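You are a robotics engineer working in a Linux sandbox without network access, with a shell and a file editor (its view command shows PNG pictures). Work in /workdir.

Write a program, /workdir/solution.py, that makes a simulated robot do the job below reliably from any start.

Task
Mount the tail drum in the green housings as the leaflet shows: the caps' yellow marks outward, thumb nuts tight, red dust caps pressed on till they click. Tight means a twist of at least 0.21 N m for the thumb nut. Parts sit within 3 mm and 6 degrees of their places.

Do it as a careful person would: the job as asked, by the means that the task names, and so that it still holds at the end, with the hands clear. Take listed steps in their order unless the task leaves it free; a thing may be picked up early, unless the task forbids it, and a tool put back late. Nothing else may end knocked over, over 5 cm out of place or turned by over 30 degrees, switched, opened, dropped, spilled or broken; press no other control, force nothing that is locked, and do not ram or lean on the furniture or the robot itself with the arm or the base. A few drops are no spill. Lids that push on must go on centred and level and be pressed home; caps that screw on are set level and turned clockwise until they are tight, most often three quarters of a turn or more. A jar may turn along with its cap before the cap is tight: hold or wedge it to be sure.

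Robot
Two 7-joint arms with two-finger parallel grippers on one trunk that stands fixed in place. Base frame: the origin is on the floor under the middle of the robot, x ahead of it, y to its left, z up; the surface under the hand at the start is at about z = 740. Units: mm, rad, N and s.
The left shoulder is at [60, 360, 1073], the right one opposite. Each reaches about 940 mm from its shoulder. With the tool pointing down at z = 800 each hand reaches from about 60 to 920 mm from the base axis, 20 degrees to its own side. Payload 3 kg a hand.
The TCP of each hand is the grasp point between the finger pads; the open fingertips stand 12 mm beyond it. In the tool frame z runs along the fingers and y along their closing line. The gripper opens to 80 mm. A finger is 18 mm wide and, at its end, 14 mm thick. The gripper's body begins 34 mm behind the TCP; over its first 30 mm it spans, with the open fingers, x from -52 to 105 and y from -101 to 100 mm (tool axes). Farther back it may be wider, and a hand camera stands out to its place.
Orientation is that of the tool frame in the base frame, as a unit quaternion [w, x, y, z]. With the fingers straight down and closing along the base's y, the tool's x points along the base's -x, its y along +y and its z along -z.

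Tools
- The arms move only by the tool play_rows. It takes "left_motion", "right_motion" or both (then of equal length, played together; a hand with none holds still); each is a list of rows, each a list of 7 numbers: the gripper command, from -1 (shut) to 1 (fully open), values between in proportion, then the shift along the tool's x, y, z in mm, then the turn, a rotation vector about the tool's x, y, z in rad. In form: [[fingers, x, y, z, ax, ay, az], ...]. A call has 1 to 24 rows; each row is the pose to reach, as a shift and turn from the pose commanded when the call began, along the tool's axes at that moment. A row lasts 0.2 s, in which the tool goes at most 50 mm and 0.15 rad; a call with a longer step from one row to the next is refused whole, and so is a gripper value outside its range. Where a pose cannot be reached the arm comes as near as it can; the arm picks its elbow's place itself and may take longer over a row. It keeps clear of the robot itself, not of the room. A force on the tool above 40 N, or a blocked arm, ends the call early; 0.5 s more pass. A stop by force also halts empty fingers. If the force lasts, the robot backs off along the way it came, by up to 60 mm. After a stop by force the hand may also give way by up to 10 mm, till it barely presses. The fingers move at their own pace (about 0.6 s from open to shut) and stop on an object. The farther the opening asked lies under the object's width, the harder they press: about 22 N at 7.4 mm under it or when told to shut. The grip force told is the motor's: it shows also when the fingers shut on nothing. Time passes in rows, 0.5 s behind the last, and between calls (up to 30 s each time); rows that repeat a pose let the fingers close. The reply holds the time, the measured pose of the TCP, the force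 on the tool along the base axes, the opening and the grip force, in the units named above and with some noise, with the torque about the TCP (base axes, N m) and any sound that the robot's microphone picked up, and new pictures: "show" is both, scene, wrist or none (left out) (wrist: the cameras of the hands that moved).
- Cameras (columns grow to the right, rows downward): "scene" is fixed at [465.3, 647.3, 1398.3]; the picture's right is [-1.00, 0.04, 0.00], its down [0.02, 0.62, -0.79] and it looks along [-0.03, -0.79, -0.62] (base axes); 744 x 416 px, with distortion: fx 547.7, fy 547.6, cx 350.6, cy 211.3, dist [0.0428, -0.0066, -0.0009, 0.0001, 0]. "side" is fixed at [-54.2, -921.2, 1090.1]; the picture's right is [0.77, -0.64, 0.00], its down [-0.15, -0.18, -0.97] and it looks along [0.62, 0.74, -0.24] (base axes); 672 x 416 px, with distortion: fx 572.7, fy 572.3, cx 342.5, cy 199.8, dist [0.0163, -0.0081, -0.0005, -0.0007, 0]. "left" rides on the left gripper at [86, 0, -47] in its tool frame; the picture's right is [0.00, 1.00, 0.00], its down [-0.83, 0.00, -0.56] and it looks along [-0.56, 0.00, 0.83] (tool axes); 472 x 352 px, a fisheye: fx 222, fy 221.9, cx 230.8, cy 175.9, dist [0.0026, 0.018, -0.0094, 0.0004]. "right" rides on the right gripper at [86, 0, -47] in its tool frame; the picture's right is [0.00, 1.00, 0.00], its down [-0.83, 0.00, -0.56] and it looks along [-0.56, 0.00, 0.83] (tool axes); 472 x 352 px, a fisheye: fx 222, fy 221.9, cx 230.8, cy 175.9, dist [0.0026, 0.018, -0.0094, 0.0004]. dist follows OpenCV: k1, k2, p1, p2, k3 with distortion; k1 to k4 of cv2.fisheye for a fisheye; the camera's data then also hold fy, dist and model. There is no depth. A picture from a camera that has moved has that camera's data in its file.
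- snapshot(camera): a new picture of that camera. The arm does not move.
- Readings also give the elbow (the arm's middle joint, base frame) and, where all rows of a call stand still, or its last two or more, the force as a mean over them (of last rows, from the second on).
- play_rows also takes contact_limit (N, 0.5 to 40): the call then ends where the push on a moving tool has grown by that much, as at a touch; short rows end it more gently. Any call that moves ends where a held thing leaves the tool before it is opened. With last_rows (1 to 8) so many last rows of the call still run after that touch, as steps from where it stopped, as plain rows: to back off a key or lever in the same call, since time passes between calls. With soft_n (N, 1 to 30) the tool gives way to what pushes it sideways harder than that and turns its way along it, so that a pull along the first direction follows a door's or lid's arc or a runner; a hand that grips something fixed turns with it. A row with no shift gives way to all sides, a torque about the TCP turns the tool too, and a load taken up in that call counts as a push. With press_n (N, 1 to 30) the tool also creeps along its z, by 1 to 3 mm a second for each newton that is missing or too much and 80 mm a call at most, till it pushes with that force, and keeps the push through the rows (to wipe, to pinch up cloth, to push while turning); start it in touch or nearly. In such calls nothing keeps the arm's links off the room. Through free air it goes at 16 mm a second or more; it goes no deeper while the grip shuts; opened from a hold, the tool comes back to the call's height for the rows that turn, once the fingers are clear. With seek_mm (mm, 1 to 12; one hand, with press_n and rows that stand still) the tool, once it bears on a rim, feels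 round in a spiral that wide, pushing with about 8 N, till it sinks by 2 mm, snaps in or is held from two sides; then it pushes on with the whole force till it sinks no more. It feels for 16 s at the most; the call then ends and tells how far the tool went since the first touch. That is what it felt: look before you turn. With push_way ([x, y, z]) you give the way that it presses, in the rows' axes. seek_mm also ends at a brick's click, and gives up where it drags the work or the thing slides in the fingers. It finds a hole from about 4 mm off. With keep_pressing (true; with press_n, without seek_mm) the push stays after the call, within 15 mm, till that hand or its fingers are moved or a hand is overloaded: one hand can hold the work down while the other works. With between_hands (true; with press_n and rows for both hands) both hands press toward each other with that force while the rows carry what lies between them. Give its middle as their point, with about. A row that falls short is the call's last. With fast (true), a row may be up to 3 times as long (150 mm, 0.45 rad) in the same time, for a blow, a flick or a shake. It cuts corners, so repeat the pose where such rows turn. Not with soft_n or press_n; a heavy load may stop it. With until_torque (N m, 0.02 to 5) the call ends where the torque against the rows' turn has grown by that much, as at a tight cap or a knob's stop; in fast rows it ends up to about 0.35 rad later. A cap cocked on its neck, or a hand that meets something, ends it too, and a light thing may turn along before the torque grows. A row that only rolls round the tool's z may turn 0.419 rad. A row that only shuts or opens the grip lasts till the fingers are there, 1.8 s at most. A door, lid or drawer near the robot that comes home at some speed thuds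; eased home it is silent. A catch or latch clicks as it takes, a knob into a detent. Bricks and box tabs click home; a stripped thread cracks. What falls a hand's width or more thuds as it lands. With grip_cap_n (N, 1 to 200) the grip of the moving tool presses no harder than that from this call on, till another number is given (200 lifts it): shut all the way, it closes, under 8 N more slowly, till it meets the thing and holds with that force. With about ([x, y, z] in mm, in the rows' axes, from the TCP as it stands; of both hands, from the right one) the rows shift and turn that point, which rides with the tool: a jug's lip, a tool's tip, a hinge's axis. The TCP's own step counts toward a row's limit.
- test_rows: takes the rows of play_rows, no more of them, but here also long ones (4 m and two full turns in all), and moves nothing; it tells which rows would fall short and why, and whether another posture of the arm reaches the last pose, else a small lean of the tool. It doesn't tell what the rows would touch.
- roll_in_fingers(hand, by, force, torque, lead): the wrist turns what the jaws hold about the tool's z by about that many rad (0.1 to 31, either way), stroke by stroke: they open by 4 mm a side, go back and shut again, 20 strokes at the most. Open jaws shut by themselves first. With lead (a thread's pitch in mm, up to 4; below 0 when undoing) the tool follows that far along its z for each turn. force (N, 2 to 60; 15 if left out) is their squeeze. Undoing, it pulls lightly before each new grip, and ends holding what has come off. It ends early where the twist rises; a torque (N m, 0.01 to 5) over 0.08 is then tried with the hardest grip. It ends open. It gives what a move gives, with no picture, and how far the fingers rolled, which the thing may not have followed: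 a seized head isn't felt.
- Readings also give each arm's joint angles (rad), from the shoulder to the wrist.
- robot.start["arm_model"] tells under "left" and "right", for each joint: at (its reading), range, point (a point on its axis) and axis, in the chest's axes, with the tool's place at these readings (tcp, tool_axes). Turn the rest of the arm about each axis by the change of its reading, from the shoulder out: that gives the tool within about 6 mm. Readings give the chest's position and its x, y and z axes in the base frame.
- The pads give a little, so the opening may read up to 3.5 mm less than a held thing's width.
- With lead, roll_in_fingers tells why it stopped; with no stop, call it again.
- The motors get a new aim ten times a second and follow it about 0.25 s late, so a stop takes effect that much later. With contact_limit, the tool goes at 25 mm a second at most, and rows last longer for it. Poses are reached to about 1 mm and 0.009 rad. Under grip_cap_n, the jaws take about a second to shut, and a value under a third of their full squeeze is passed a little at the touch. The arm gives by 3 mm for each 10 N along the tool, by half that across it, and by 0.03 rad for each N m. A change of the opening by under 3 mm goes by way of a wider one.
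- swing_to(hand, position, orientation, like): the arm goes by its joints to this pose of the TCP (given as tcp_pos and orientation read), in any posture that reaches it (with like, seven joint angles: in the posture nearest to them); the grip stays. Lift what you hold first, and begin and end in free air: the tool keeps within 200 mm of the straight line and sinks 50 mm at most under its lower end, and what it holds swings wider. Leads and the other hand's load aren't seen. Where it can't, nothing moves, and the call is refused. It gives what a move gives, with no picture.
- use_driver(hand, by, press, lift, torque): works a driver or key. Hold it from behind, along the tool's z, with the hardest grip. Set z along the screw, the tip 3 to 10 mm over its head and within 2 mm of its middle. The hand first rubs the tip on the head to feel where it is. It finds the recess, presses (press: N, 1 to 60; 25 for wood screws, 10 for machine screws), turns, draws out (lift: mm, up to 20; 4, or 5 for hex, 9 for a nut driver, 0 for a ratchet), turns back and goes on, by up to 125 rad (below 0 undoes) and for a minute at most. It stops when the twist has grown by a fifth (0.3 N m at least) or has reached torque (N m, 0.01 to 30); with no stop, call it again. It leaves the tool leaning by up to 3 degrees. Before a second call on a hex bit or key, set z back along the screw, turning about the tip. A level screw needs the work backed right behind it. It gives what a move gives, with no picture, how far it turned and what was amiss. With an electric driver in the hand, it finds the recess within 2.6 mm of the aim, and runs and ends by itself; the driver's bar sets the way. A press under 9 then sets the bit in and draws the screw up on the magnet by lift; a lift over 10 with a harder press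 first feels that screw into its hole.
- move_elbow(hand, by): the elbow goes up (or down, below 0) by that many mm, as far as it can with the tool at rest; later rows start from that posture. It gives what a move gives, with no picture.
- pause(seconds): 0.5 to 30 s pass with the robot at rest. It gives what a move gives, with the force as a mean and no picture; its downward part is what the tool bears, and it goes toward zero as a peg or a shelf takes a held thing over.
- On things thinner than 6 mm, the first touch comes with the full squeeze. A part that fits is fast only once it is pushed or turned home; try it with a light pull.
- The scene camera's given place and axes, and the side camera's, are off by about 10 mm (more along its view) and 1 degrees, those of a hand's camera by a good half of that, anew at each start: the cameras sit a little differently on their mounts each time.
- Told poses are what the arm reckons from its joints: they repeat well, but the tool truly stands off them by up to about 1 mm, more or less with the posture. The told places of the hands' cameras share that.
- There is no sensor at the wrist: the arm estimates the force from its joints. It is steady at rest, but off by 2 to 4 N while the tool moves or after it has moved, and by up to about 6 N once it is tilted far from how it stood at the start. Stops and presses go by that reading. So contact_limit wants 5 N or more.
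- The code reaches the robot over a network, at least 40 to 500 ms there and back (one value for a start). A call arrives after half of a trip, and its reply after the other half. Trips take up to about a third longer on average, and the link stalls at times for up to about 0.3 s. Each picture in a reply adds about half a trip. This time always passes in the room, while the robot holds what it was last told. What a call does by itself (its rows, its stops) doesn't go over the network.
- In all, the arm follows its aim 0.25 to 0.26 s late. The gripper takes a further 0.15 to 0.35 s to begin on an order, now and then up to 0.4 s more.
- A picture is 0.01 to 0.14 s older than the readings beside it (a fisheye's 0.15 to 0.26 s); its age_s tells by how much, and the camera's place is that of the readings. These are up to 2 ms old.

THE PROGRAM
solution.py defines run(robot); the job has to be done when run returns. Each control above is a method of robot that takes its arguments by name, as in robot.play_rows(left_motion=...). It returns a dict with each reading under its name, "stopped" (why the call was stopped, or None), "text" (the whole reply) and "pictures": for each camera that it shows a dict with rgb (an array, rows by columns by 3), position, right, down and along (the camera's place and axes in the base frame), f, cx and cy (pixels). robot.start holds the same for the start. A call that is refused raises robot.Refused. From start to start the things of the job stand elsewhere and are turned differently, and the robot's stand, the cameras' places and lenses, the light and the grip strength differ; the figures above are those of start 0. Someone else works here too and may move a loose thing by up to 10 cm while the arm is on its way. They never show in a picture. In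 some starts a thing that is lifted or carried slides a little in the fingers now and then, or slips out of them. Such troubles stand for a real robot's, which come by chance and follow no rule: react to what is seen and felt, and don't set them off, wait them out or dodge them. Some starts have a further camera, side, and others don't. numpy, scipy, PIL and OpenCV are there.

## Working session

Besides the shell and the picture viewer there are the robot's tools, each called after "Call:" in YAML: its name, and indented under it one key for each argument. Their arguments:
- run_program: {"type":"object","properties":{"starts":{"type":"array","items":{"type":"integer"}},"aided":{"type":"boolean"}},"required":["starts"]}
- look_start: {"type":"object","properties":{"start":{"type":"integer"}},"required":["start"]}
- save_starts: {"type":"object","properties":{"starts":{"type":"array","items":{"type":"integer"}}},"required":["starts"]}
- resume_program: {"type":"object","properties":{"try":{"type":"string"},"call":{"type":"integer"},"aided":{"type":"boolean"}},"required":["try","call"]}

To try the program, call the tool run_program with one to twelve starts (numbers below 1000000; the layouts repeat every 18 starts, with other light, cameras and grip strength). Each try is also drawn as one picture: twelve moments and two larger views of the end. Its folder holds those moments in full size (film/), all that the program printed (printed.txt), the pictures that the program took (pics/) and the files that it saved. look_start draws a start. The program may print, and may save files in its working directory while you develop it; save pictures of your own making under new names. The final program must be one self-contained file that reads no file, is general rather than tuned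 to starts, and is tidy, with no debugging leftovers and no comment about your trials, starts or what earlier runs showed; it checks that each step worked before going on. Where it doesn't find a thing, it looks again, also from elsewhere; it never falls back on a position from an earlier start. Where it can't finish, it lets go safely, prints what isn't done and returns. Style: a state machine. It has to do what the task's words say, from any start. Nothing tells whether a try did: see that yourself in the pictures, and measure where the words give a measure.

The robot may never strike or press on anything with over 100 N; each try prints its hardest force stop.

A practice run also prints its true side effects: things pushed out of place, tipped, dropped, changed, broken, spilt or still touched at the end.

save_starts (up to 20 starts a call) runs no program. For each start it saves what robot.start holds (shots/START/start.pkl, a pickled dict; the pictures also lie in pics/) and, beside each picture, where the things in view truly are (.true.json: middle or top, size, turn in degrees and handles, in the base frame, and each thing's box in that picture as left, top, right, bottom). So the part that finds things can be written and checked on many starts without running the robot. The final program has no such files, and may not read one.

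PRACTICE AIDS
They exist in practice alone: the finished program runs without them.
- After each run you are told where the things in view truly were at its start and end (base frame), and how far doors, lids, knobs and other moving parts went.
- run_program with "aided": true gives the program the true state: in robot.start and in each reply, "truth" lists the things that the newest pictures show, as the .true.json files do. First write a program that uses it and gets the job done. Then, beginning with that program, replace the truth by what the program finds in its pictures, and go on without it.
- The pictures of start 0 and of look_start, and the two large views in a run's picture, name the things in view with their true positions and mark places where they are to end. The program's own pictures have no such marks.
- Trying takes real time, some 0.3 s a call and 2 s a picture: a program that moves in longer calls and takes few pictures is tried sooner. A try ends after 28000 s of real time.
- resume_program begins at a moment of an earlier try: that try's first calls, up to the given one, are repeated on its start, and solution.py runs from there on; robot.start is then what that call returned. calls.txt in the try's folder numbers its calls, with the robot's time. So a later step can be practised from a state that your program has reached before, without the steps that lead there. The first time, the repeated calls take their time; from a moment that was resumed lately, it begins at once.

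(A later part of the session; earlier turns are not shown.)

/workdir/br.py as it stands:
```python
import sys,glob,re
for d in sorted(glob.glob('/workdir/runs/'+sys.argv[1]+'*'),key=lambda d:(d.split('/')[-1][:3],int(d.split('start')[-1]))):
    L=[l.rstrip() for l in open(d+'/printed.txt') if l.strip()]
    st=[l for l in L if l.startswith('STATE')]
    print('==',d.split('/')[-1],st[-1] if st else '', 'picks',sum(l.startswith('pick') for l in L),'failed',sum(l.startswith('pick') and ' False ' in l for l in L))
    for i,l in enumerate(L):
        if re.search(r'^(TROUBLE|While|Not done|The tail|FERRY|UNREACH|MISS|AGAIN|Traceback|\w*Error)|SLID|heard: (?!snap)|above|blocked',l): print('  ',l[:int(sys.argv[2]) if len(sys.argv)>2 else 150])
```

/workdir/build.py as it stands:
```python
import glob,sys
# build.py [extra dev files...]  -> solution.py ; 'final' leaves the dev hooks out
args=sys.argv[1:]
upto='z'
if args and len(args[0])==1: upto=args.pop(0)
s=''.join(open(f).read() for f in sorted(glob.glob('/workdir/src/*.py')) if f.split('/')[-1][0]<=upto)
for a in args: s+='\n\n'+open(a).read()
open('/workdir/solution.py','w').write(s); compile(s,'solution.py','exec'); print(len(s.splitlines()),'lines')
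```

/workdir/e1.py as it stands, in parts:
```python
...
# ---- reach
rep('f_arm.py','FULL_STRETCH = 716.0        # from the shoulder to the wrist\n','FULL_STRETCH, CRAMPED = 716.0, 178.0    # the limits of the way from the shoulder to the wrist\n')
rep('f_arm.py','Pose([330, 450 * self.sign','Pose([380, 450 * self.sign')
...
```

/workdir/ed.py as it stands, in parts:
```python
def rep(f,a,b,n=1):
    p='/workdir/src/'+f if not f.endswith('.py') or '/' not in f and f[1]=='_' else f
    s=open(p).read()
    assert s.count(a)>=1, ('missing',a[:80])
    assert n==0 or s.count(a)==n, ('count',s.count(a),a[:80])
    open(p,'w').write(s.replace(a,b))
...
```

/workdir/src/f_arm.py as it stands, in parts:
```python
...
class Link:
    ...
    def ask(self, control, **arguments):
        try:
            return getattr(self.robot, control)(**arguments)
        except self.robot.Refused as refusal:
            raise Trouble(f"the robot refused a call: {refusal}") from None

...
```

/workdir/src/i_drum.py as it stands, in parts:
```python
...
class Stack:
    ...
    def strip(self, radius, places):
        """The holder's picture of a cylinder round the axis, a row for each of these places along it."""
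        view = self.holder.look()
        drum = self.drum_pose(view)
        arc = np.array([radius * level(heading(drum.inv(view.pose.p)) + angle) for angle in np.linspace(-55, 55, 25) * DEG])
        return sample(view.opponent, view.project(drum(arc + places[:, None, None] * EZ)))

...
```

```bash
cd /workdir; python br.py 023 260; grep -v '^ *$' runs/023_start5/printed.txt | cut -c1-300 | head -60
```

```text
== 023_start0 STATE FINISH t190 call 90 j [[0.2, -0.7, -0.5], [-0.7, -0.7, 0.4]] picks 50 failed 50
   UNREACHABLE left [401.28 -57.65 861.32] every row is in reach
   UNREACHABLE left [414.47 -58.22 862.47] every row is in reach
   UNREACHABLE right [401.28 -57.65 861.32] every row is in reach
   UNREACHABLE right [413.83 -72.76 860.94] every row is in reach
   UNREACHABLE left [413.32 -84.42 853.37] every row is in reach
   UNREACHABLE right [414.47 -58.22 862.47] every row is in reach
   UNREACHABLE left [413.83 -72.76 860.94] every row is in reach
   UNREACHABLE right [413.32 -84.42 853.37] every row is in reach
   UNREACHABLE left [415.61 -32.03 857.37] every row is in reach
   UNREACHABLE right [415.61 -32.03 857.37] every row is in reach
   TROUBLE While taking up the drum: no drum could be taken. t63 call 26 views 26
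   UNREACHABLE left [413.32 -83.75 853.17] every row is in reach
   UNREACHABLE right [413.32 -83.75 857.17] every row is in reach
   UNREACHABLE left [415.59 -31.35 857.17] every row is in reach
   UNREACHABLE right [415.59 -31.35 857.17] every row is in reach
   UNREACHABLE left [413.32 -83.75 853.17] every row is in reach
   UNREACHABLE right [413.32 -83.75 857.17] every row is in reach
   UNREACHABLE left [415.59 -31.35 857.17] every row is in reach
   UNREACHABLE right [415.59 -31.35 857.17] every row is in reach
   UNREACHABLE left [413.32 -83.75 853.17] every row is in reach
   UNREACHABLE right [413.32 -83.75 857.17] every row is in reach
   TROUBLE While taking up the drum: no drum could be taken. t93 call 42 views 34
   UNREACHABLE left [401.81 -57.43 861.07] every row is in reach
   UNREACHABLE right [416.21 -31.84 857.12] every row is in reach
   UNREACHABLE left [416.21 -31.84 857.12] every row is in reach
   UNREACHABLE right [413.77 -84.23 857.12] every row is in reach
   UNREACHABLE left [413.77 -84.23 853.12] every row is in reach
   UNREACHABLE right [416.21 -31.84 857.12] every row is in reach
   UNREACHABLE left [416.21 -31.84 857.12] every row is in reach
   UNREACHABLE right [413.77 -84.23 857.12] every row is in reach
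   UNREACHABLE left [413.77 -84.23 853.12] every row is in reach
   UNREACHABLE right [416.21 -31.84 857.12] every row is in reach
   TROUBLE While taking up the drum: no drum could be taken. t125 call 58 views 42
   UNREACHABLE left [415.7  -31.84 857.44] every row is in reach
   UNREACHABLE right [413.23 -84.23 853.44] every row is in reach
   UNREACHABLE left [413.23 -84.23 853.44] every row is in reach
   UNREACHABLE right [415.7  -31.84 857.44] every row is in reach
   UNREACHABLE left [415.7  -31.84 857.44] every row is in reach
   UNREACHABLE right [413.23 -84.23 853.44] every row is in reach
   UNREACHABLE left [413.23 -84.23 853.44] every row is in reach
   UNREACHABLE right [415.7  -31.84 857.44] every row is in reach
   UNREACHABLE left [415.7  -31.84 857.44] every row is in reach
   UNREACHABLE right [413.23 -84.23 853.44] every row is in reach
   TROUBLE While taking up the drum: no drum could be taken. t158 call 74 views 50
   UNREACHABLE left [413.17 -84.15 853.4 ] every row is in reach
   UNREACHABLE right [415.51 -31.75 857.4 ] every row is in reach
   UNREACHABLE left [415.51 -31.75 857.4 ] every row is in reach
   UNREACHABLE right [413.17 -84.15 853.4 ] every row is in reach
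   UNREACHABLE left [413.17 -84.15 853.4 ] every row is in reach
   UNREACHABLE right [415.51 -31.75 857.4 ] every row is in reach
   UNREACHABLE left [415.51 -31.75 857.4 ] every row is in reach
   UNREACHABLE right [413.17 -84.15 853.4 ] every row is in reach
   UNREACHABLE left [413.17 -84.15 853.4 ] every row is in reach
   UNREACHABLE right [415.51 -31.75 857.4 ] every row is in reach
   TROUBLE While taking up the drum: no drum could be taken. t190 call 90 views 58
   Not done: taking up the drum; putting the shaft through the drum; putting on the spacers and bearings; setting the drum into the housings; fitting the end discs; fitting the caps; fitting and tightening the thumb nuts; pressing on the dust caps; the last look 
== 023_start3 STATE DRUM t64 call 26 j [[0.2, -0.2, 0.2], [0.2, -0.3, -0.0]] picks 11 failed 11
   UNREACHABLE left [621.97 290.99 827.09] every row is in reach
   UNREACHABLE left [607.49 289.52 825.56] every row is in reach
   UNREACHABLE left [636.45 292.45 825.56] every row is in reach
   UNREACHABLE left [619.34 317.08 824.99] every row is in reach
   UNREACHABLE left [595.88 288.35 830.99] every row is in reach
   UNREACHABLE left [648.06 293.62 821.99] every row is in reach
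   TROUBLE While taking up the drum: a spacer could not be moved. t52 call 21 views 26
   UNREACHABLE right [ 734.88 -202.27  827.01] every row is in reach
   UNREACHABLE right [ 736.66 -216.72  825.48] every row is in reach
   UNREACHABLE right [ 733.1  -187.83  825.48] every row is in reach
   UNREACHABLE right [ 738.1  -228.3   821.91] every row is in reach
   UNREACHABLE right [ 731.67 -176.25  821.91] every row is in reach
   Traceback (most recent call last):
   KeyError: 'every row is in reach'
== 023_start5 STATE DRUM t38 call 14 j [[0.2, -0.1, 0.3], [-0.0, -0.3, 0.1]] picks 1 failed 1
   UNREACHABLE left [403.31 177.4  824.9 ] every row is in reach
   Traceback (most recent call last):
   KeyError: 'every row is in reach'
== 023_start6 STATE FINISH t158 call 72 j [[0.3, -0.2, 0.1], [-0.0, -0.6, -0.3]] picks 33 failed 33
   UNREACHABLE left [432.9  221.79 835.94] every row is in reach
   UNREACHABLE left [439.07 208.61 834.41] every row is in reach
   UNREACHABLE right [421.8  245.55 830.84] every row is in reach
   UNREACHABLE left [571.21 427.48 832.89] every row is in reach
   UNREACHABLE left [554.73 447.87 829.99] every row is in reach
   UNREACHABLE left [538.25 468.27 832.89] every row is in reach
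   UNREACHABLE left [575.12 464.35 824.89] every row is in reach
   UNREACHABLE left [534.33 431.39 824.89] every row is in reach
   UNREACHABLE left [543.41 438.73 828.46] every row is in reach
   TROUBLE While taking up the drum: a bearing could not be moved. t58 call 25 views 26
   UNREACHABLE left [535.54 430.61 824.78] every row is in reach
   UNREACHABLE left [572.58 428.69 832.78] every row is in reach
   UNREACHABLE left [574.5  465.72 824.78] every row is in reach
   UNREACHABLE left [537.47 467.65 832.78] every row is in reach
   UNREACHABLE left [535.54 430.61 824.78] every row is in reach
   UNREACHABLE left [574.5  465.72 824.78] every row is in reach
   TROUBLE While taking up the drum: a bearing could not be moved. t82 call 36 views 34
   UNREACHABLE left [535.21 430.22 824.83] every row is in reach
   UNREACHABLE left [572.22 427.88 832.83] every row is in reach
   UNREACHABLE left [574.56 464.89 824.83] every row is in reach
   UNREACHABLE left [537.55 467.23 832.83] every row is in reach
   UNREACHABLE left [535.21 430.22 824.83] every row is in reach
   UNREACHABLE left [574.56 464.89 824.83] every row is in reach
   TROUBLE While taking up the drum: a bearing could not be moved. t107 call 48 views 42
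   UNREACHABLE left [571.54 427.61 832.87] every row is in reach
   UNREACHABLE left [534.64 431.25 824.87] every row is in reach
   UNREACHABLE left [575.18 464.52 824.87] every row is in reach
   UNREACHABLE left [538.28 468.16 832.87] every row is in reach
   UNREACHABLE left [575.18 464.52 824.87] every row is in reach
   UNREACHABLE left [534.64 431.25 824.87] every row is in reach
   TROUBLE While taking up the drum: a bearing could not be moved. t132 call 60 views 50
   UNREACHABLE left [535.97 429.93 824.79] every row is in reach
   UNREACHABLE left [573.05 429.31 832.79] every row is in reach
   UNREACHABLE left [573.66 466.39 824.79] every row is in reach
   UNREACHABLE left [536.58 467.   832.79] every row is in reach
   UNREACHABLE left [535.97 429.93 824.79] every row is in reach
   UNREACHABLE left [573.66 466.39 824.79] every row is in reach
   TROUBLE While taking up the drum: a bearing could not be moved. t158 call 72 views 58
   Not done: taking up the drum; putting the shaft through the drum; putting on the spacers and bearings; setting the drum into the housings; fitting the end discs; fitting the caps; fitting and tightening the thumb nuts; pressing on the dust caps; the last look 
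== 023_start15 STATE FINISH t166 call 90 j [[0.0, -0.3, -0.8], [-0.2, -0.6, -0.1]] picks 50 failed 50
   UNREACHABLE left [308.28 299.77 821.97] every row is in reach
   UNREACHABLE left [468.18 282.08 828.49] every row is in reach
   UNREACHABLE left [480.   290.58 849.02] every row is in reach
   UNREACHABLE left [549.96 321.62 840.04] every row is in reach
   UNREACHABLE left [561.75 325.79 838.95] every row is in reach
   UNREACHABLE left [538.18 317.45 838.95] every row is in reach
   UNREACHABLE left [573.17 329.84 835.7 ] every row is in reach
   UNREACHABLE left [545.1  335.34 838.51] every row is in reach
   UNREACHABLE left [554.82 307.9  838.51] every row is in reach
   UNREACHABLE left [549.96 321.62 840.04] every row is in reach
   UNREACHABLE right [525.46 312.94 839.46] every row is in reach
   UNREACHABLE left [541.21 346.34 834.95] every row is in reach
   UNREACHABLE left [558.71 296.9  834.95] every row is in reach
   TROUBLE While taking up the drum: no drum could be taken. t58 call 29 views 26
   UNREACHABLE left [458.29 275.7  824.87] every row is in reach
   UNREACHABLE right [526.43 313.27 835.77] every row is in reach
   UNREACHABLE left [558.38 296.75 835.01] every row is in reach
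   UNREACHABLE left [540.92 346.2  835.01] every row is in reach
   UNREACHABLE right [526.43 313.27 835.77] every row is in reach
   UNREACHABLE left [558.38 296.75 835.01] every row is in reach
   UNREACHABLE left [540.92 346.2  835.01] every row is in reach
   UNREACHABLE right [526.43 313.27 835.77] every row is in reach
   UNREACHABLE left [558.38 296.75 835.01] every row is in reach
   UNREACHABLE left [540.92 346.2  835.01] every row is in reach
   UNREACHABLE right [526.43 313.27 835.77] every row is in reach
   TROUBLE While taking up the drum: no drum could be taken. t84 call 46 views 34
   UNREACHABLE right [ 458.37 -296.62  826.82] every row is in reach
   UNREACHABLE right [ 474.49 -275.93  821.9 ] every row is in reach
   UNREACHABLE right [ 469.85 -305.56  825.29] every row is in reach
   UNREACHABLE right [ 446.89 -287.67  825.29] every row is in reach
   UNREACHABLE left [ 474.49 -275.93  824.72] every row is in reach
   UNREACHABLE right [ 479.05 -312.74  821.9 ] every row is in reach
   TROUBLE While taking up the drum: a spacer could not be moved. t112 call 58 views 42
   UNREACHABLE left [558.38 296.55 834.82] every row is in reach
   UNREACHABLE left [540.93 346.   834.82] every row is in reach
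   UNREACHABLE right [526.43 313.08 835.58] every row is in reach
   UNREACHABLE left [558.38 296.55 834.82] every row is in reach
   UNREACHABLE left [540.93 346.   834.82] every row is in reach
   UNREACHABLE right [526.43 313.08 835.58] every row is in reach
   UNREACHABLE left [558.38 296.55 834.82] every row is in reach
   UNREACHABLE left [540.93 346.   834.82] every row is in reach
   UNREACHABLE right [526.43 313.08 835.58] every row is in reach
   UNREACHABLE left [558.38 296.55 834.82] every row is in reach
   TROUBLE While taking up the drum: no drum could be taken. t139 call 74 views 50
   UNREACHABLE left [540.94 346.24 834.96] every row is in reach
   UNREACHABLE right [526.56 313.27 835.72] every row is in reach
   UNREACHABLE left [558.56 296.84 834.96] every row is in reach
   UNREACHABLE left [540.94 346.24 834.96] every row is in reach
   UNREACHABLE right [526.56 313.27 835.72] every row is in reach
   UNREACHABLE left [558.56 296.84 834.96] every row is in reach
   UNREACHABLE left [540.94 346.24 834.96] every row is in reach
   UNREACHABLE right [526.56 313.27 835.72] every row is in reach
   UNREACHABLE left [558.56 296.84 834.96] every row is in reach
   UNREACHABLE left [540.94 346.24 834.96] every row is in reach
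   TROUBLE While taking up the drum: no drum could be taken. t166 call 90 views 58
   Not done: taking up the drum; putting the shaft through the drum; putting on the spacers and bearings; setting the drum into the housings; fitting the end discs; fitting the caps; fitting and tightening the thumb nuts; pressing on the dust caps; the last look 
STATE SURVEY t0 call 0 j [[0.3, -0.1, 0.1], [0.1, -0.1, 0.1]]
calib [array([ 4.35, -5.74, -6.75]), array([ 1.81, -1.18, -7.19])]
stock [559.93  18.63 783.92] drum(531,254,768)0.74 shaft(368,-46,767)0.55 spacer(415,200,752)0.62 spacer(686,-183,752)0.50 bearing(354,-387,759)0.43 bearing(455,109,759)0.42 disc(409,244,779)0.66 disc(418,-297,779)0.53 cap(526,-197,739)0.50 cap(641,216,740)0.37 nut(611,-256,747)0.59 nut(671,5,747)0.
STATE DRUM t38 call 14 j [[0.2, -0.1, 0.3], [-0.0, -0.3, 0.1]]
UNREACHABLE left [403.31 177.4  824.9 ] every row is in reach
pick left spacer cost 5.8 False [415.91 200.4  752.99] moved [0. 0. 0.] merit 0.62 w 80.0 None t51
Traceback (most recent call last):
  File "solution.py", line 2135, in run
    try: globals().get('main',_run)(LOG['robot'])
         ~~~~~~~~~~~~~~~~~~~~~~~~~~^^^^^^^^^^^^^^
  File "solution.py", line 2185, in main
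    else: Job(robot).run()
          ~~~~~~~~~~~~~~^^
  File "solution.py", line 2176, in job_run
    try: state=self.states[state]() or self.due()
               ~~~~~~~~~~~~~~~~~~^^
  File "solution.py", line 1975, in take_drum
    hands.bring_near(part, stack.feeder, gone=hands.bench.lying("drum") + hands.bench.lying("shaft"))
    ~~~~~~~~~~~~~~~~^^^^^^^^^^^^^^^^^^^^^^^^^^^^^^^^^^^^^^^^^^^^^^^^^^^^^^^^^^^^^^^^^^^^^^^^^^^^^^^^^
  File "solution.py", line 1328, in bring_near
    if self.pick(grasp):
       ~~~~~~~~~^^^^^^^
  File "solution.py", line 2100, in pick
    p=g.part.pose; ok=_pick(self,g); print('pick',g.arm.side,g.part.kind,'cost %.1f'%g.cost,ok,g.part.pose.p,'moved',g.part.pose.p-p.p,'merit %.2f'%g.part.merit,'w',g.arm.width,g.arm.held and g.arm.held.pose.p,'t%.0f'%self.link.reply['time_s']); return ok
                      ~~~~~^^^^^^^^
  File "solution.py", line 1285, in pick
    if not arm.can_travel(grasp.tool @ Pose(-HOVER * EZ)):
           ~~~~~~~~~~~~~~^^^^^^^^^^^^^^^^^^^^^^^^^^^^^^^^
  File "solution.py", line 2144, in f
    r=old(self,*a,**k); after(self,r,*a,**k); return r
  File "solution.py", line 955, in can_travel
    return self.link.ask("test_rows", **{f"{self.side}_motion": rows})["every row is in reach"]
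           ~~~~~~~~~~~~~~~~~~~~~~~~~~~~~~~~~~~~~~~~~~~~~~~~~~~~~~~~~~~^^^^^^^^^^^^^^^^^^^^^^^^^
KeyError: 'every row is in reach'
```

```bash
cd /workdir; python - <<'E'
from ed import rep
rep('f_arm','''return self.link.ask("test_rows", **{f"{self.side}_motion": rows})["every row is in reach"]''','''return "every row is in reach" in self.link.ask("test_rows", **{f"{self.side}_motion": rows})["text"]''')
E
cat ed.py; cat > br.py <<'E'
import sys,glob,re
W=int(sys.argv[2]) if len(sys.argv)>2 else 150
for d in sorted(glob.glob('/workdir/runs/'+sys.argv[1]+'*'),key=lambda d:(d.split('/')[-1][:3],int(d.split('start')[-1]))):
    L=[l.rstrip() for l in open(d+'/printed.txt') if l.strip()]
    st=[l for l in L if l.startswith('STATE')]
    print('==',d.split('/')[-1],st[-1].split(' j ')[0] if st else '', 'picks',sum(l.startswith('pick') for l in L),'failed',sum(l.startswith('pick') and ' False ' in l for l in L))
    n={}
    for i,l in enumerate(L):
        m=re.search(r'^(TROUBLE|While|Not done|The tail|FERRY|UNREACH|MISS|AGAIN|Traceback|\w*Error)|SLID|heard: (?!snap)|above|blocked',l)
        if m:
            n[m[0]]=n.get(m[0],0)+1
            if n[m[0]]<=(7 if m[0]=='TROUBLE' else 4): print('  ',l[:W if m[0]!='FERRY' else 60])
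    print('   counts',n)
E
python build.py hook.py dev.py
```

```text
def rep(f,a,b,n=1):
    p='/workdir/src/'+f if not f.endswith('.py') or '/' not in f and f[1]=='_' else f
    s=open(p).read()
    assert s.count(a)>=1, ('missing',a[:80])
    assert n==0 or s.count(a)==n, ('count',s.count(a),a[:80])
    open(p,'w').write(s.replace(a,b))
def cut(f,a,b,new):
    """replace from the start of a up to (not including) b"""
    p='/workdir/src/'+f; s=open(p).read(); i=s.index(a); j=s.index(b,i+1) if b else len(s)
    open(p,'w').write(s[:i]+new+s[j:])
2185 linesTraceback (most recent call last):
  File "<stdin>", line 2, in <module>
  File "/workdir/ed.py", line 3, in rep
    s=open(p).read()
      ~~~~^^^
FileNotFoundError: [Errno 2] No such file or directory: '/workdir/src/f_arm'
```

```bash
cd /workdir; python - <<'E'
from ed import rep
rep('f_arm.py','''return self.link.ask("test_rows", **{f"{self.side}_motion": rows})["every row is in reach"]''','''return "every row is in reach" in self.link.ask("test_rows", **{f"{self.side}_motion": rows})["text"]''')
E
python build.py hook.py dev.py; grep -c 'in reach" in' solution.py
```

```text
2185 lines
1
```

Call:
run_program:
  starts: [0,3,5,6,15]
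  aided: true

```text
start 0: the program ran to its end; ended at 1606 s after 385 calls; force stops 1, the hardest at 40 N; side effects: none; picture: runs/024_start0/film.png
truly, at the start (base frame, mm): tail drum middle [415.0, -58.0, 786.0], turned -93.0 degrees; drum shaft middle [408.0, -218.0, 768.0], turned -93.0 degrees; brass spacer middle [476.0, 193.0, 753.0], turned -19.0 degrees; ball bearing middle [320.0, -119.0, 760.0], turned 147.0 degrees; end disc middle [396.0, 107.0, 780.0], turned -85.0 degrees; housing cap middle [602.0, 172.0, 763.0], turned 97.0 degrees; brass spacer middle [603.0, -478.0, 753.0], turned 124.0 degrees; ball bearing middle [497.0, -475.0, 760.0], turned -78.0 degrees; end disc middle [383.0, -445.0, 780.0], turned -77.0 degrees; housing cap middle [700.0, -442.0, 763.0], turned 166.0 degrees; dust cap middle [326.0, 173.0, 748.0], turned 107.0 degrees; thumb nut middle [426.0, 36.0, 747.0], turned -176.0 degrees; thumb nut middle [588.0, 34.0, 747.0], turned -27.0 degrees; dust cap middle [669.0, -208.0, 748.0], turned -77.0 degrees; thumb nut middle [556.0, -302.0, 747.0], turned -168.0 degrees; thumb nut middle [490.0, -380.0, 747.0], turned 74.0 degrees
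truly, at the end (base frame, mm): tail drum middle [558.0, -130.0, 783.0], turned -90.0 degrees; drum shaft middle [558.0, -129.0, 783.0], turned 90.0 degrees; brass spacer middle [558.0, -181.0, 783.0], turned 90.0 degrees; ball bearing middle [558.0, -58.0, 784.0], turned -90.0 degrees; end disc middle [559.0, -46.0, 783.0], turned 90.0 degrees; housing cap middle [558.0, -54.0, 807.0], turned 90.0 degrees; brass spacer middle [558.0, -79.0, 783.0], turned 90.0 degrees; ball bearing middle [558.0, -201.0, 784.0], turned 90.0 degrees; end disc middle [558.0, -213.0, 784.0], turned -90.0 degrees; housing cap middle [559.0, -205.0, 807.0], turned -90.0 degrees; dust cap middle [558.0, -54.0, 828.0], turned 48.0 degrees; thumb nut middle [604.0, -54.0, 813.0], turned 167.0 degrees; thumb nut middle [512.0, -53.0, 813.0], turned -58.0 degrees; dust cap middle [559.0, -205.0, 828.0], turned -14.0 degrees; thumb nut middle [604.0, -206.0, 813.0], turned -156.0 degrees; thumb nut middle [512.0, -205.0, 813.0], turned 99.0 degrees

start 3: the program ran to its end; ended at 942 s after 435 calls; force stops 5, the hardest at 40 N; side effects: tail drum is still touched; ball bearing is still touched; roller is still touched; picture: runs/024_start3/film.png
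truly, at the start (base frame, mm): tail drum middle [558.0, 420.0, 768.0], turned 172.0 degrees; drum shaft middle [319.0, 9.0, 768.0], turned -82.0 degrees; brass spacer middle [622.0, 292.0, 753.0], turned -84.0 degrees; ball bearing middle [471.0, 337.0, 751.0], turned 1.0 degrees; end disc middle [439.0, 262.0, 780.0], turned -89.0 degrees; housing cap middle [514.0, 299.0, 763.0], turned 176.0 degrees; brass spacer middle [733.0, -204.0, 753.0], turned 4.0 degrees; ball bearing middle [419.0, -167.0, 760.0], turned 65.0 degrees; end disc middle [330.0, -279.0, 780.0], turned -100.0 degrees; housing cap middle [538.0, -214.0, 763.0], turned -17.0 degrees; dust cap middle [460.0, 215.0, 748.0], turned 176.0 degrees; thumb nut middle [337.0, 273.0, 747.0], turned 2.0 degrees; thumb nut middle [641.0, 162.0, 747.0], turned 24.0 degrees; dust cap middle [754.0, -196.0, 748.0], turned -139.0 degrees; thumb nut middle [440.0, -236.0, 747.0], turned -2.0 degrees; thumb nut middle [640.0, 49.0, 747.0], turned -61.0 degrees
truly, at the end (base frame, mm): tail drum middle [510.0, 0.0, 983.0], turned 80.0 degrees; drum shaft middle [510.0, -1.0, 982.0], turned 80.0 degrees; brass spacer middle [519.0, 50.0, 982.0], turned 80.0 degrees; ball bearing middle [562.0, -329.0, 895.0], turned -100.0 degrees; end disc middle [439.0, 262.0, 779.0], turned -89.0 degrees; housing cap middle [515.0, 299.0, 763.0], turned 176.0 degrees; brass spacer middle [501.0, -54.0, 982.0], turned -100.0 degrees; ball bearing middle [522.0, 70.0, 982.0], turned -100.0 degrees; end disc middle [330.0, -279.0, 780.0], turned -100.0 degrees; housing cap middle [538.0, -214.0, 763.0], turned -17.0 degrees; dust cap middle [460.0, 215.0, 748.0], turned 176.0 degrees; thumb nut middle [337.0, 273.0,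 747.0], turned 2.0 degrees; thumb nut middle [641.0, 162.0, 747.0], turned 24.0 degrees; dust cap middle [757.0, -194.0, 748.0], turned -139.0 degrees; thumb nut middle [440.0, -236.0, 747.0], turned -2.0 degrees; thumb nut middle [640.0, 49.0, 747.0], turned -61.0 degrees

start 5: the program ran to its end; ended at 1800 s after 501 calls; force stops 0; side effects: none; picture: runs/024_start5/film.png
truly, at the start (base frame, mm): tail drum middle [531.0, 256.0, 768.0], turned -23.0 degrees; drum shaft middle [369.0, -44.0, 768.0], turned -94.0 degrees; brass spacer middle [416.0, 201.0, 753.0], turned -119.0 degrees; ball bearing middle [456.0, 111.0, 760.0], turned -12.0 degrees; end disc middle [410.0, 245.0, 780.0], turned -90.0 degrees; housing cap middle [640.0, 218.0, 763.0], turned 170.0 degrees; brass spacer middle [687.0, -182.0, 753.0], turned 75.0 degrees; ball bearing middle [354.0, -386.0, 760.0], turned -54.0 degrees; end disc middle [419.0, -295.0, 780.0], turned -96.0 degrees; housing cap middle [526.0, -195.0, 763.0], turned 159.0 degrees; dust cap middle [483.0, 222.0, 748.0], turned -114.0 degrees; thumb nut middle [347.0, 377.0, 747.0], turned -33.0 degrees; thumb nut middle [672.0, 7.0, 747.0], turned -60.0 degrees; dust cap middle [623.0, -177.0, 748.0], turned 131.0 degrees; thumb nut middle [612.0, -254.0, 747.0], turned -85.0 degrees; thumb nut middle [690.0, -112.0, 747.0], turned 178.0 degrees
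truly, at the end (base frame, mm): tail drum middle [559.0, 19.0, 783.0], turned -90.0 degrees; drum shaft middle [559.0, 21.0, 783.0], turned 90.0 degrees; brass spacer middle [559.0, 70.0, 783.0], turned 90.0 degrees; ball bearing middle [559.0, -52.0, 784.0], turned -90.0 degrees; end disc middle [559.0, 103.0, 783.0], turned -90.0 degrees; housing cap middle [558.0, 96.0, 807.0], turned 90.0 degrees; brass spacer middle [559.0, -32.0, 783.0], turned -90.0 degrees; ball bearing middle [559.0, 91.0, 784.0], turned 90.0 degrees; end disc middle [559.0, -64.0, 783.0], turned -90.0 degrees; housing cap middle [559.0, -57.0, 807.0], turned -90.0 degrees; dust cap middle [558.0, 96.0, 828.0], turned -55.0 degrees; thumb nut middle [605.0, -56.0, 813.0], turned -157.0 degrees; thumb nut middle [513.0, -56.0, 813.0], turned 147.0 degrees; dust cap middle [559.0, -57.0, 828.0], turned 161.0 degrees; thumb nut middle [513.0, 96.0, 813.0], turned -74.0 degrees; thumb nut middle [605.0, 96.0, 813.0], turned 144.0 degrees

start 6: the program ran to its end; ended at 1139 s after 624 calls; force stops 0; side effects: tail drum is still touched; picture: runs/024_start6/film.png
truly, at the start (base frame, mm): tail drum middle [638.0, 287.0, 768.0], turned -80.0 degrees; drum shaft middle [363.0, 57.0, 768.0], turned -84.0 degrees; brass spacer middle [433.0, 223.0, 753.0], turned -154.0 degrees; ball bearing middle [556.0, 449.0, 760.0], turned 40.0 degrees; end disc middle [376.0, 331.0, 780.0], turned -91.0 degrees; housing cap middle [279.0, 357.0, 763.0], turned -180.0 degrees; brass spacer middle [310.0, -111.0, 753.0], turned 147.0 degrees; ball bearing middle [270.0, -9.0, 760.0], turned 65.0 degrees; end disc middle [334.0, -269.0, 780.0], turned -112.0 degrees;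 housing cap middle [469.0, -163.0, 763.0], turned -1.0 degrees; dust cap middle [484.0, 250.0, 748.0], turned 7.0 degrees; thumb nut middle [484.0, 290.0, 747.0], turned -169.0 degrees; thumb nut middle [636.0, 76.0, 747.0], turned 29.0 degrees; dust cap middle [623.0, -75.0, 748.0], turned -4.0 degrees; thumb nut middle [531.0, -157.0, 747.0], turned -7.0 degrees; thumb nut middle [622.0, 24.0, 747.0], turned 99.0 degrees
truly, at the end (base frame, mm): tail drum middle [551.0, 198.0, 940.0], turned -96.0 degrees; drum shaft middle [551.0, 206.0, 940.0], turned 84.0 degrees; brass spacer middle [545.0, 146.0, 940.0], turned -96.0 degrees; ball bearing middle [558.0, 274.0, 939.0], turned 84.0 degrees; end disc middle [376.0, 331.0, 780.0], turned -91.0 degrees; housing cap middle [279.0, 357.0, 763.0], turned -180.0 degrees; brass spacer middle [556.0, 254.0, 939.0], turned -96.0 degrees; ball bearing middle [450.0, -325.0, 760.0], turned 19.0 degrees; end disc middle [334.0, -269.0, 780.0], turned -112.0 degrees; housing cap middle [469.0, -163.0, 763.0], turned -1.0 degrees; dust cap middle [484.0, 250.0, 748.0], turned 7.0 degrees; thumb nut middle [484.0, 290.0, 747.0], turned -169.0 degrees; thumb nut middle [636.0, 76.0, 747.0], turned 29.0 degrees; dust cap middle [623.0, -75.0, 748.0], turned -4.0 degrees; thumb nut middle [531.0, -157.0, 747.0], turned -7.0 degrees; thumb nut middle [622.0, 24.0, 747.0], turned 99.0 degrees

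start 15: the program ran to its end; ended at 846 s after 345 calls; force stops 0; side effects: none; picture: runs/024_start15/film.png
truly, at the start (base frame, mm): tail drum middle [551.0, 322.0, 768.0], turned -71.0 degrees; drum shaft middle [337.0, -3.0, 768.0], turned -78.0 degrees; brass spacer middle [283.0, 304.0, 753.0], turned 82.0 degrees; ball bearing middle [481.0, 291.0, 760.0], turned -146.0 degrees; end disc middle [372.0, 253.0, 780.0], turned -93.0 degrees; housing cap middle [574.0, 232.0, 763.0], turned -83.0 degrees; brass spacer middle [459.0, -297.0, 753.0], turned 52.0 degrees; ball bearing middle [462.0, -173.0, 760.0], turned -174.0 degrees; end disc middle [351.0, -256.0, 780.0], turned -71.0 degrees; housing cap middle [622.0, -238.0, 763.0], turned 111.0 degrees; dust cap middle [535.0, 430.0, 748.0], turned -71.0 degrees; thumb nut middle [339.0, 467.0, 747.0], turned -176.0 degrees; thumb nut middle [445.0, 265.0, 747.0], turned -63.0 degrees; dust cap middle [410.0, -38.0, 748.0], turned -43.0 degrees; thumb nut middle [510.0, -102.0, 747.0], turned 137.0 degrees; thumb nut middle [614.0, -146.0, 747.0], turned 95.0 degrees
truly, at the end (base frame, mm): tail drum middle [510.0, 70.0, 783.0], turned -90.0 degrees; drum shaft middle [510.0, 72.0, 783.0], turned 90.0 degrees; brass spacer middle [510.0, 120.0, 783.0], turned 90.0 degrees; ball bearing middle [510.0, -1.0, 784.0], turned -90.0 degrees; end disc middle [510.0, 154.0, 784.0], turned -90.0 degrees; housing cap middle [510.0, -6.0, 807.0], turned -89.0 degrees; brass spacer middle [510.0, 19.0, 783.0], turned -90.0 degrees; ball bearing middle [510.0, 142.0, 784.0], turned 90.0 degrees; end disc middle [510.0, -13.0, 783.0], turned -90.0 degrees; housing cap middle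 [510.0, 146.0, 807.0], turned 90.0 degrees; dust cap middle [535.0, 430.0, 748.0], turned -71.0 degrees; thumb nut middle [339.0, 467.0, 747.0], turned -176.0 degrees; thumb nut middle [464.0, 146.0, 813.0], turned -120.0 degrees; dust cap middle [410.0, -38.0, 748.0], turned -43.0 degrees; thumb nut middle [510.0, -102.0, 747.0], turned 137.0 degrees; thumb nut middle [614.0, -146.0, 747.0], turned 95.0 degrees
```

```bash
cd /workdir; python br.py 024 200
```

```text
== 024_start0 STATE FINISH t1600 call 382 picks 18 failed 2
   AGAIN bearing [ 319.26 -120.38  759.98] -> (array([ 320.99, -118.05,  759.99]), array([-0.84,  0.55, -0.  ]), 0.42)
   AGAIN cap [ 702.95 -443.42  739.91] -> (array([ 700.36, -442.15,  739.53]), array([-0., -0.,  1.]), 0.66)
   TROUBLE While fitting and tightening the thumb nuts: a move was stopped in row 2 (right hand): the force on the tool passed its limit at 40 N (the readings are from after the stop); the commanded pose
   The tail drum is mounted.
   counts {'AGAIN': 2, 'TROUBLE': 1, 'The tail': 1}
== 024_start3 STATE FINISH t940 call 433 picks 40 failed 28
   FERRY put down spacer [ 478.84 -184.3   753.93]
   TROUBLE While taking up the drum: a spacer could not be moved. t128 call 58 views 41
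   AGAIN bearing [472.52 339.22 747.02] -> (array([478.01, 336.12, 747.01]), array([-0.,  0.,  1.]), 0.25)
   AGAIN bearing [478.01 336.12 747.01] -> (array([478.33, 337.35, 746.99]), array([-0.,  0.,  1.]), 0.23)
   AGAIN bearing [478.33 337.35 746.99] -> (array([478.24, 336.74, 747.  ]), array([-0.,  0.,  1.]), 0.25)
   AGAIN bearing [478.24 336.74 747.  ] -> (array([478.33, 337.58, 746.97]), array([-0.,  0.,  1.]), 0.24)
   TROUBLE While taking up the drum: a bearing could not be moved. t198 call 88 views 67
   TROUBLE While taking up the drum: a bearing could not be moved. t269 call 118 views 92
      hold v113 bearing SLID [-1.35 -0.   10.37] firm [ 0.17 -0.85 -0.1 ] free [ 0.86 -0.69 -0.52] ax [-8.31 -0.   -1.08] 0.47
   FERRY put down bearing [ 622.27 -148.23  748.1 ]
   MISS bearing 1
   TROUBLE While putting on the spacers and bearings: a move was stopped in row 7 (right hand): the force on the tool passed its limit at 40 N (the readings are from after the stop); the commanded pose i
   FERRY put down bearing [ 502.15 -330.22  750.54]
   MISS bearing 2
      [322 t696] play_rows stopped in row 9 (right hand): the arm was blocked ['the right wrist leant on something, up to 19 N']
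   TROUBLE While putting on the spacers and bearings: a move was stopped in row 9 (right hand): the arm was blocked; the commanded pose is now the measured one. t696 call 322 views 182
   FERRY put down bearing [ 502.09 -329.05  750.44]
   UNREACHABLE right [ 502.09 -329.05  824.5 ] right hand would fall short: row 10, 11, 12 (row 10: joint 5, 6 at its end (1 is at the shoulder); short by 8.0 mm and 0.07 rad; another posture of the arm 
      hold v193 bearing SLID [0.67 0.   8.01] firm [-0.2  -0.16  1.7 ] free [-1.76 -0.25  2.54] ax [-0.42 -0.01  0.01] 0.64
   MISS bearing 3
   TROUBLE While putting on the spacers and bearings: a move was stopped in row 7 (right hand): the force on the tool passed its limit at 40 N (the readings are from after the stop); the commanded pose i
   MISS bearing 4
   TROUBLE While putting on the spacers and bearings: a move was stopped in row 7 (right hand): the force on the tool passed its limit at 40 N (the readings are from after the stop); the commanded pose i
   Not done: putting on the spacers and bearings; setting the drum into the housings; fitting the end discs; fitting the caps; fitting and tightening the thumb nuts; pressing on the dust caps; the last l
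   counts {'FERRY': 6, 'TROUBLE': 9, 'AGAIN': 17, 'SLID': 2, 'MISS': 5, 'blocked': 1, 'UNREACH': 1, 'Not done': 1}
== 024_start5 STATE FINISH t1794 call 497 picks 35 failed 13
   FERRY put down spacer [ 347.83 -225.72  753.6 ]
   FERRY put down spacer [ 650.12 -381.27  764.03]
   FERRY put down bearing [ 719.81 -381.82  760.35]
   AGAIN spacer [ 650.12 -381.27  764.03] -> (array([ 650.48, -381.58,  752.99]), array([-0.7 ,  0.72,  0.  ]), 0.57)
   UNREACHABLE right [ 650.6  -381.09  824.5 ] right hand would fall short: row 13, 14 (row 13: joint 7 at its end (1 is at the shoulder); short by 0.0 mm and 1.117 rad; another posture of the arm reache
   FERRY put down spacer [ 504.27 -369.56  756.93]
   AGAIN spacer [ 504.27 -369.56  756.93] -> (array([ 501.22, -370.17,  753.01]), array([-0.25,  0.97,  0.  ]), 0.59)
   AGAIN cap [642.12 216.28 739.95] -> (array([640.18, 217.08, 739.64]), array([0., 0., 1.]), 0.63)
   AGAIN cap [ 528.53 -197.59  739.9 ] -> (array([ 526.01, -196.71,  739.79]), array([-0.,  0.,  1.]), 0.62)
   UNREACHABLE left [347.41 376.12 826.18] left hand would fall short: row 13, 14, 15, 16, 17, 18 (row 13: the arm would meet the robot's body; short by 0.0 mm and 1.239 rad; another posture of the arm r
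   The tail drum is mounted.
   counts {'FERRY': 6, 'AGAIN': 4, 'UNREACH': 2, 'The tail': 1}
== 024_start6 STATE FINISH t1121 call 615 picks 9 failed 1
   FERRY put down spacer [ 415.79 -258.59  753.39]
   UNREACHABLE left [535.29 430.07 824.84] left hand would fall short: row 14, 15, 16 (row 14: joint 7 at its end (1 is at the shoulder); short by 10.0 mm and 1.169 rad; another posture of the arm reache
   FERRY put down bearing [ 547.65 -222.44  759.54]
      hold v38 shaft SLID [1.06 0.   2.02] firm [0.03 1.02 0.48] free [-0.    1.12  0.19] ax [0.   0.1  0.62] 0.64
   MISS shaft 1
      hold v51 spacer SLID [1.74 0.   2.12] firm [ 0.16  1.02 -1.34] free [ 0.33  1.05 -1.46] ax [ 0.   -0.   -0.41] 0.74
   MISS bearing 1
   MISS bearing 2
   MISS bearing 3
   TROUBLE While putting on the spacers and bearings: the bearing does not find its way in. t469 call 237 views 120
   TROUBLE While putting on the spacers and bearings: the bearing does not find its way in. t632 call 332 views 170
   TROUBLE While putting on the spacers and bearings: the bearing does not find its way in. t794 call 425 views 218
   TROUBLE While putting on the spacers and bearings: the bearing does not find its way in. t956 call 518 views 266
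   TROUBLE While putting on the spacers and bearings: the bearing does not find its way in. t1121 call 615 views 318
   Not done: putting on the spacers and bearings; setting the drum into the housings; fitting the end discs; fitting the caps; fitting and tightening the thumb nuts; pressing on the dust caps; the last l
   FERRY put down bearing [ 449.66 -327.16  759.74]
      [624 t1139] play_rows stopped in row 2 (left hand): the arm was blocked (hand on something outside) ['left hand out of reach, approached as far as the arm can: row 1 (row 1: the arm is stretched; s
   TROUBLE While letting go and clearing the hands: a move was stopped in row 2 (left hand): the arm was blocked (hand on something outside); the commanded pose is now the measured one. t1139 call 624 vi
   counts {'FERRY': 3, 'UNREACH': 1, 'SLID': 2, 'MISS': 31, 'TROUBLE': 6, 'Not done': 1, 'blocked': 1}
== 024_start15 STATE FINISH t843 call 343 picks 29 failed 14
   FERRY put down spacer [ 501.1  -257.59  753.3 ]
   FERRY put down bearing [ 429.22 -233.19  760.71]
   UNREACHABLE right [ 429.22 -233.19  830.71] right hand would fall short: row 17, 18, 19 (row 17: joint 5, 6 at its end (1 is at the shoulder); short by 1.0 mm and 0.279 rad; another posture of the arm
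   FERRY put down bearing [ 536.55 -329.07  760.12]
   AGAIN bearing [ 536.55 -329.07  760.12] -> (array([ 540.8 , -334.88,  759.96]), array([-0.81, -0.58,  0.  ]), 0.42)
   MISS bearing 1
   FERRY put down cap [ 477.22 -256.87  739.72]
   UNREACHABLE left [ 611.48 -144.7   825.97] left hand would fall short: row 3, 4, 5, 6, 7, 8, 9, 10, 11, 12 (row 3: joint 2, 7 at its end (1 is at the shoulder); short by 7.0 mm and 0.07 rad; another p
   UNREACHABLE left [ 611.48 -144.7   825.97] left hand would fall short: row 6, 7, 8, 9, 10, 11, 12, 13, 14, 15, 16, 17, 18, 19, 20, 21, 22 (row 6: joint 2, 7 at its end (1 is at the shoulder); short by
   UNREACHABLE left [ 611.48 -144.7   825.97] left hand would fall short: row 3, 4, 5, 6, 7, 8, 9, 10, 11, 12, 13 (row 3: joint 2, 7 at its end (1 is at the shoulder); short by 5.0 mm and 0.07 rad; anoth
   TROUBLE While fitting and tightening the thumb nuts: the left hand did not get to where it was sent. t801 call 315 views 129
   TROUBLE While fitting and tightening the thumb nuts: the left hand did not get to where it was sent. t816 call 325 views 137
   TROUBLE While fitting and tightening the thumb nuts: the left hand did not get to where it was sent. t828 call 333 views 145
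   TROUBLE While fitting and tightening the thumb nuts: the left hand did not get to where it was sent. t836 call 338 views 153
   TROUBLE While fitting and tightening the thumb nuts: the left hand did not get to where it was sent. t843 call 343 views 161
   Not done: fitting and tightening the thumb nuts; pressing on the dust caps; the last look at the work.
   TROUBLE While letting go and clearing the hands: the left hand did not get to where it was sent. t846 call 345 views 161
   counts {'FERRY': 4, 'UNREACH': 12, 'AGAIN': 1, 'MISS': 1, 'TROUBLE': 6, 'Not done': 1}
```

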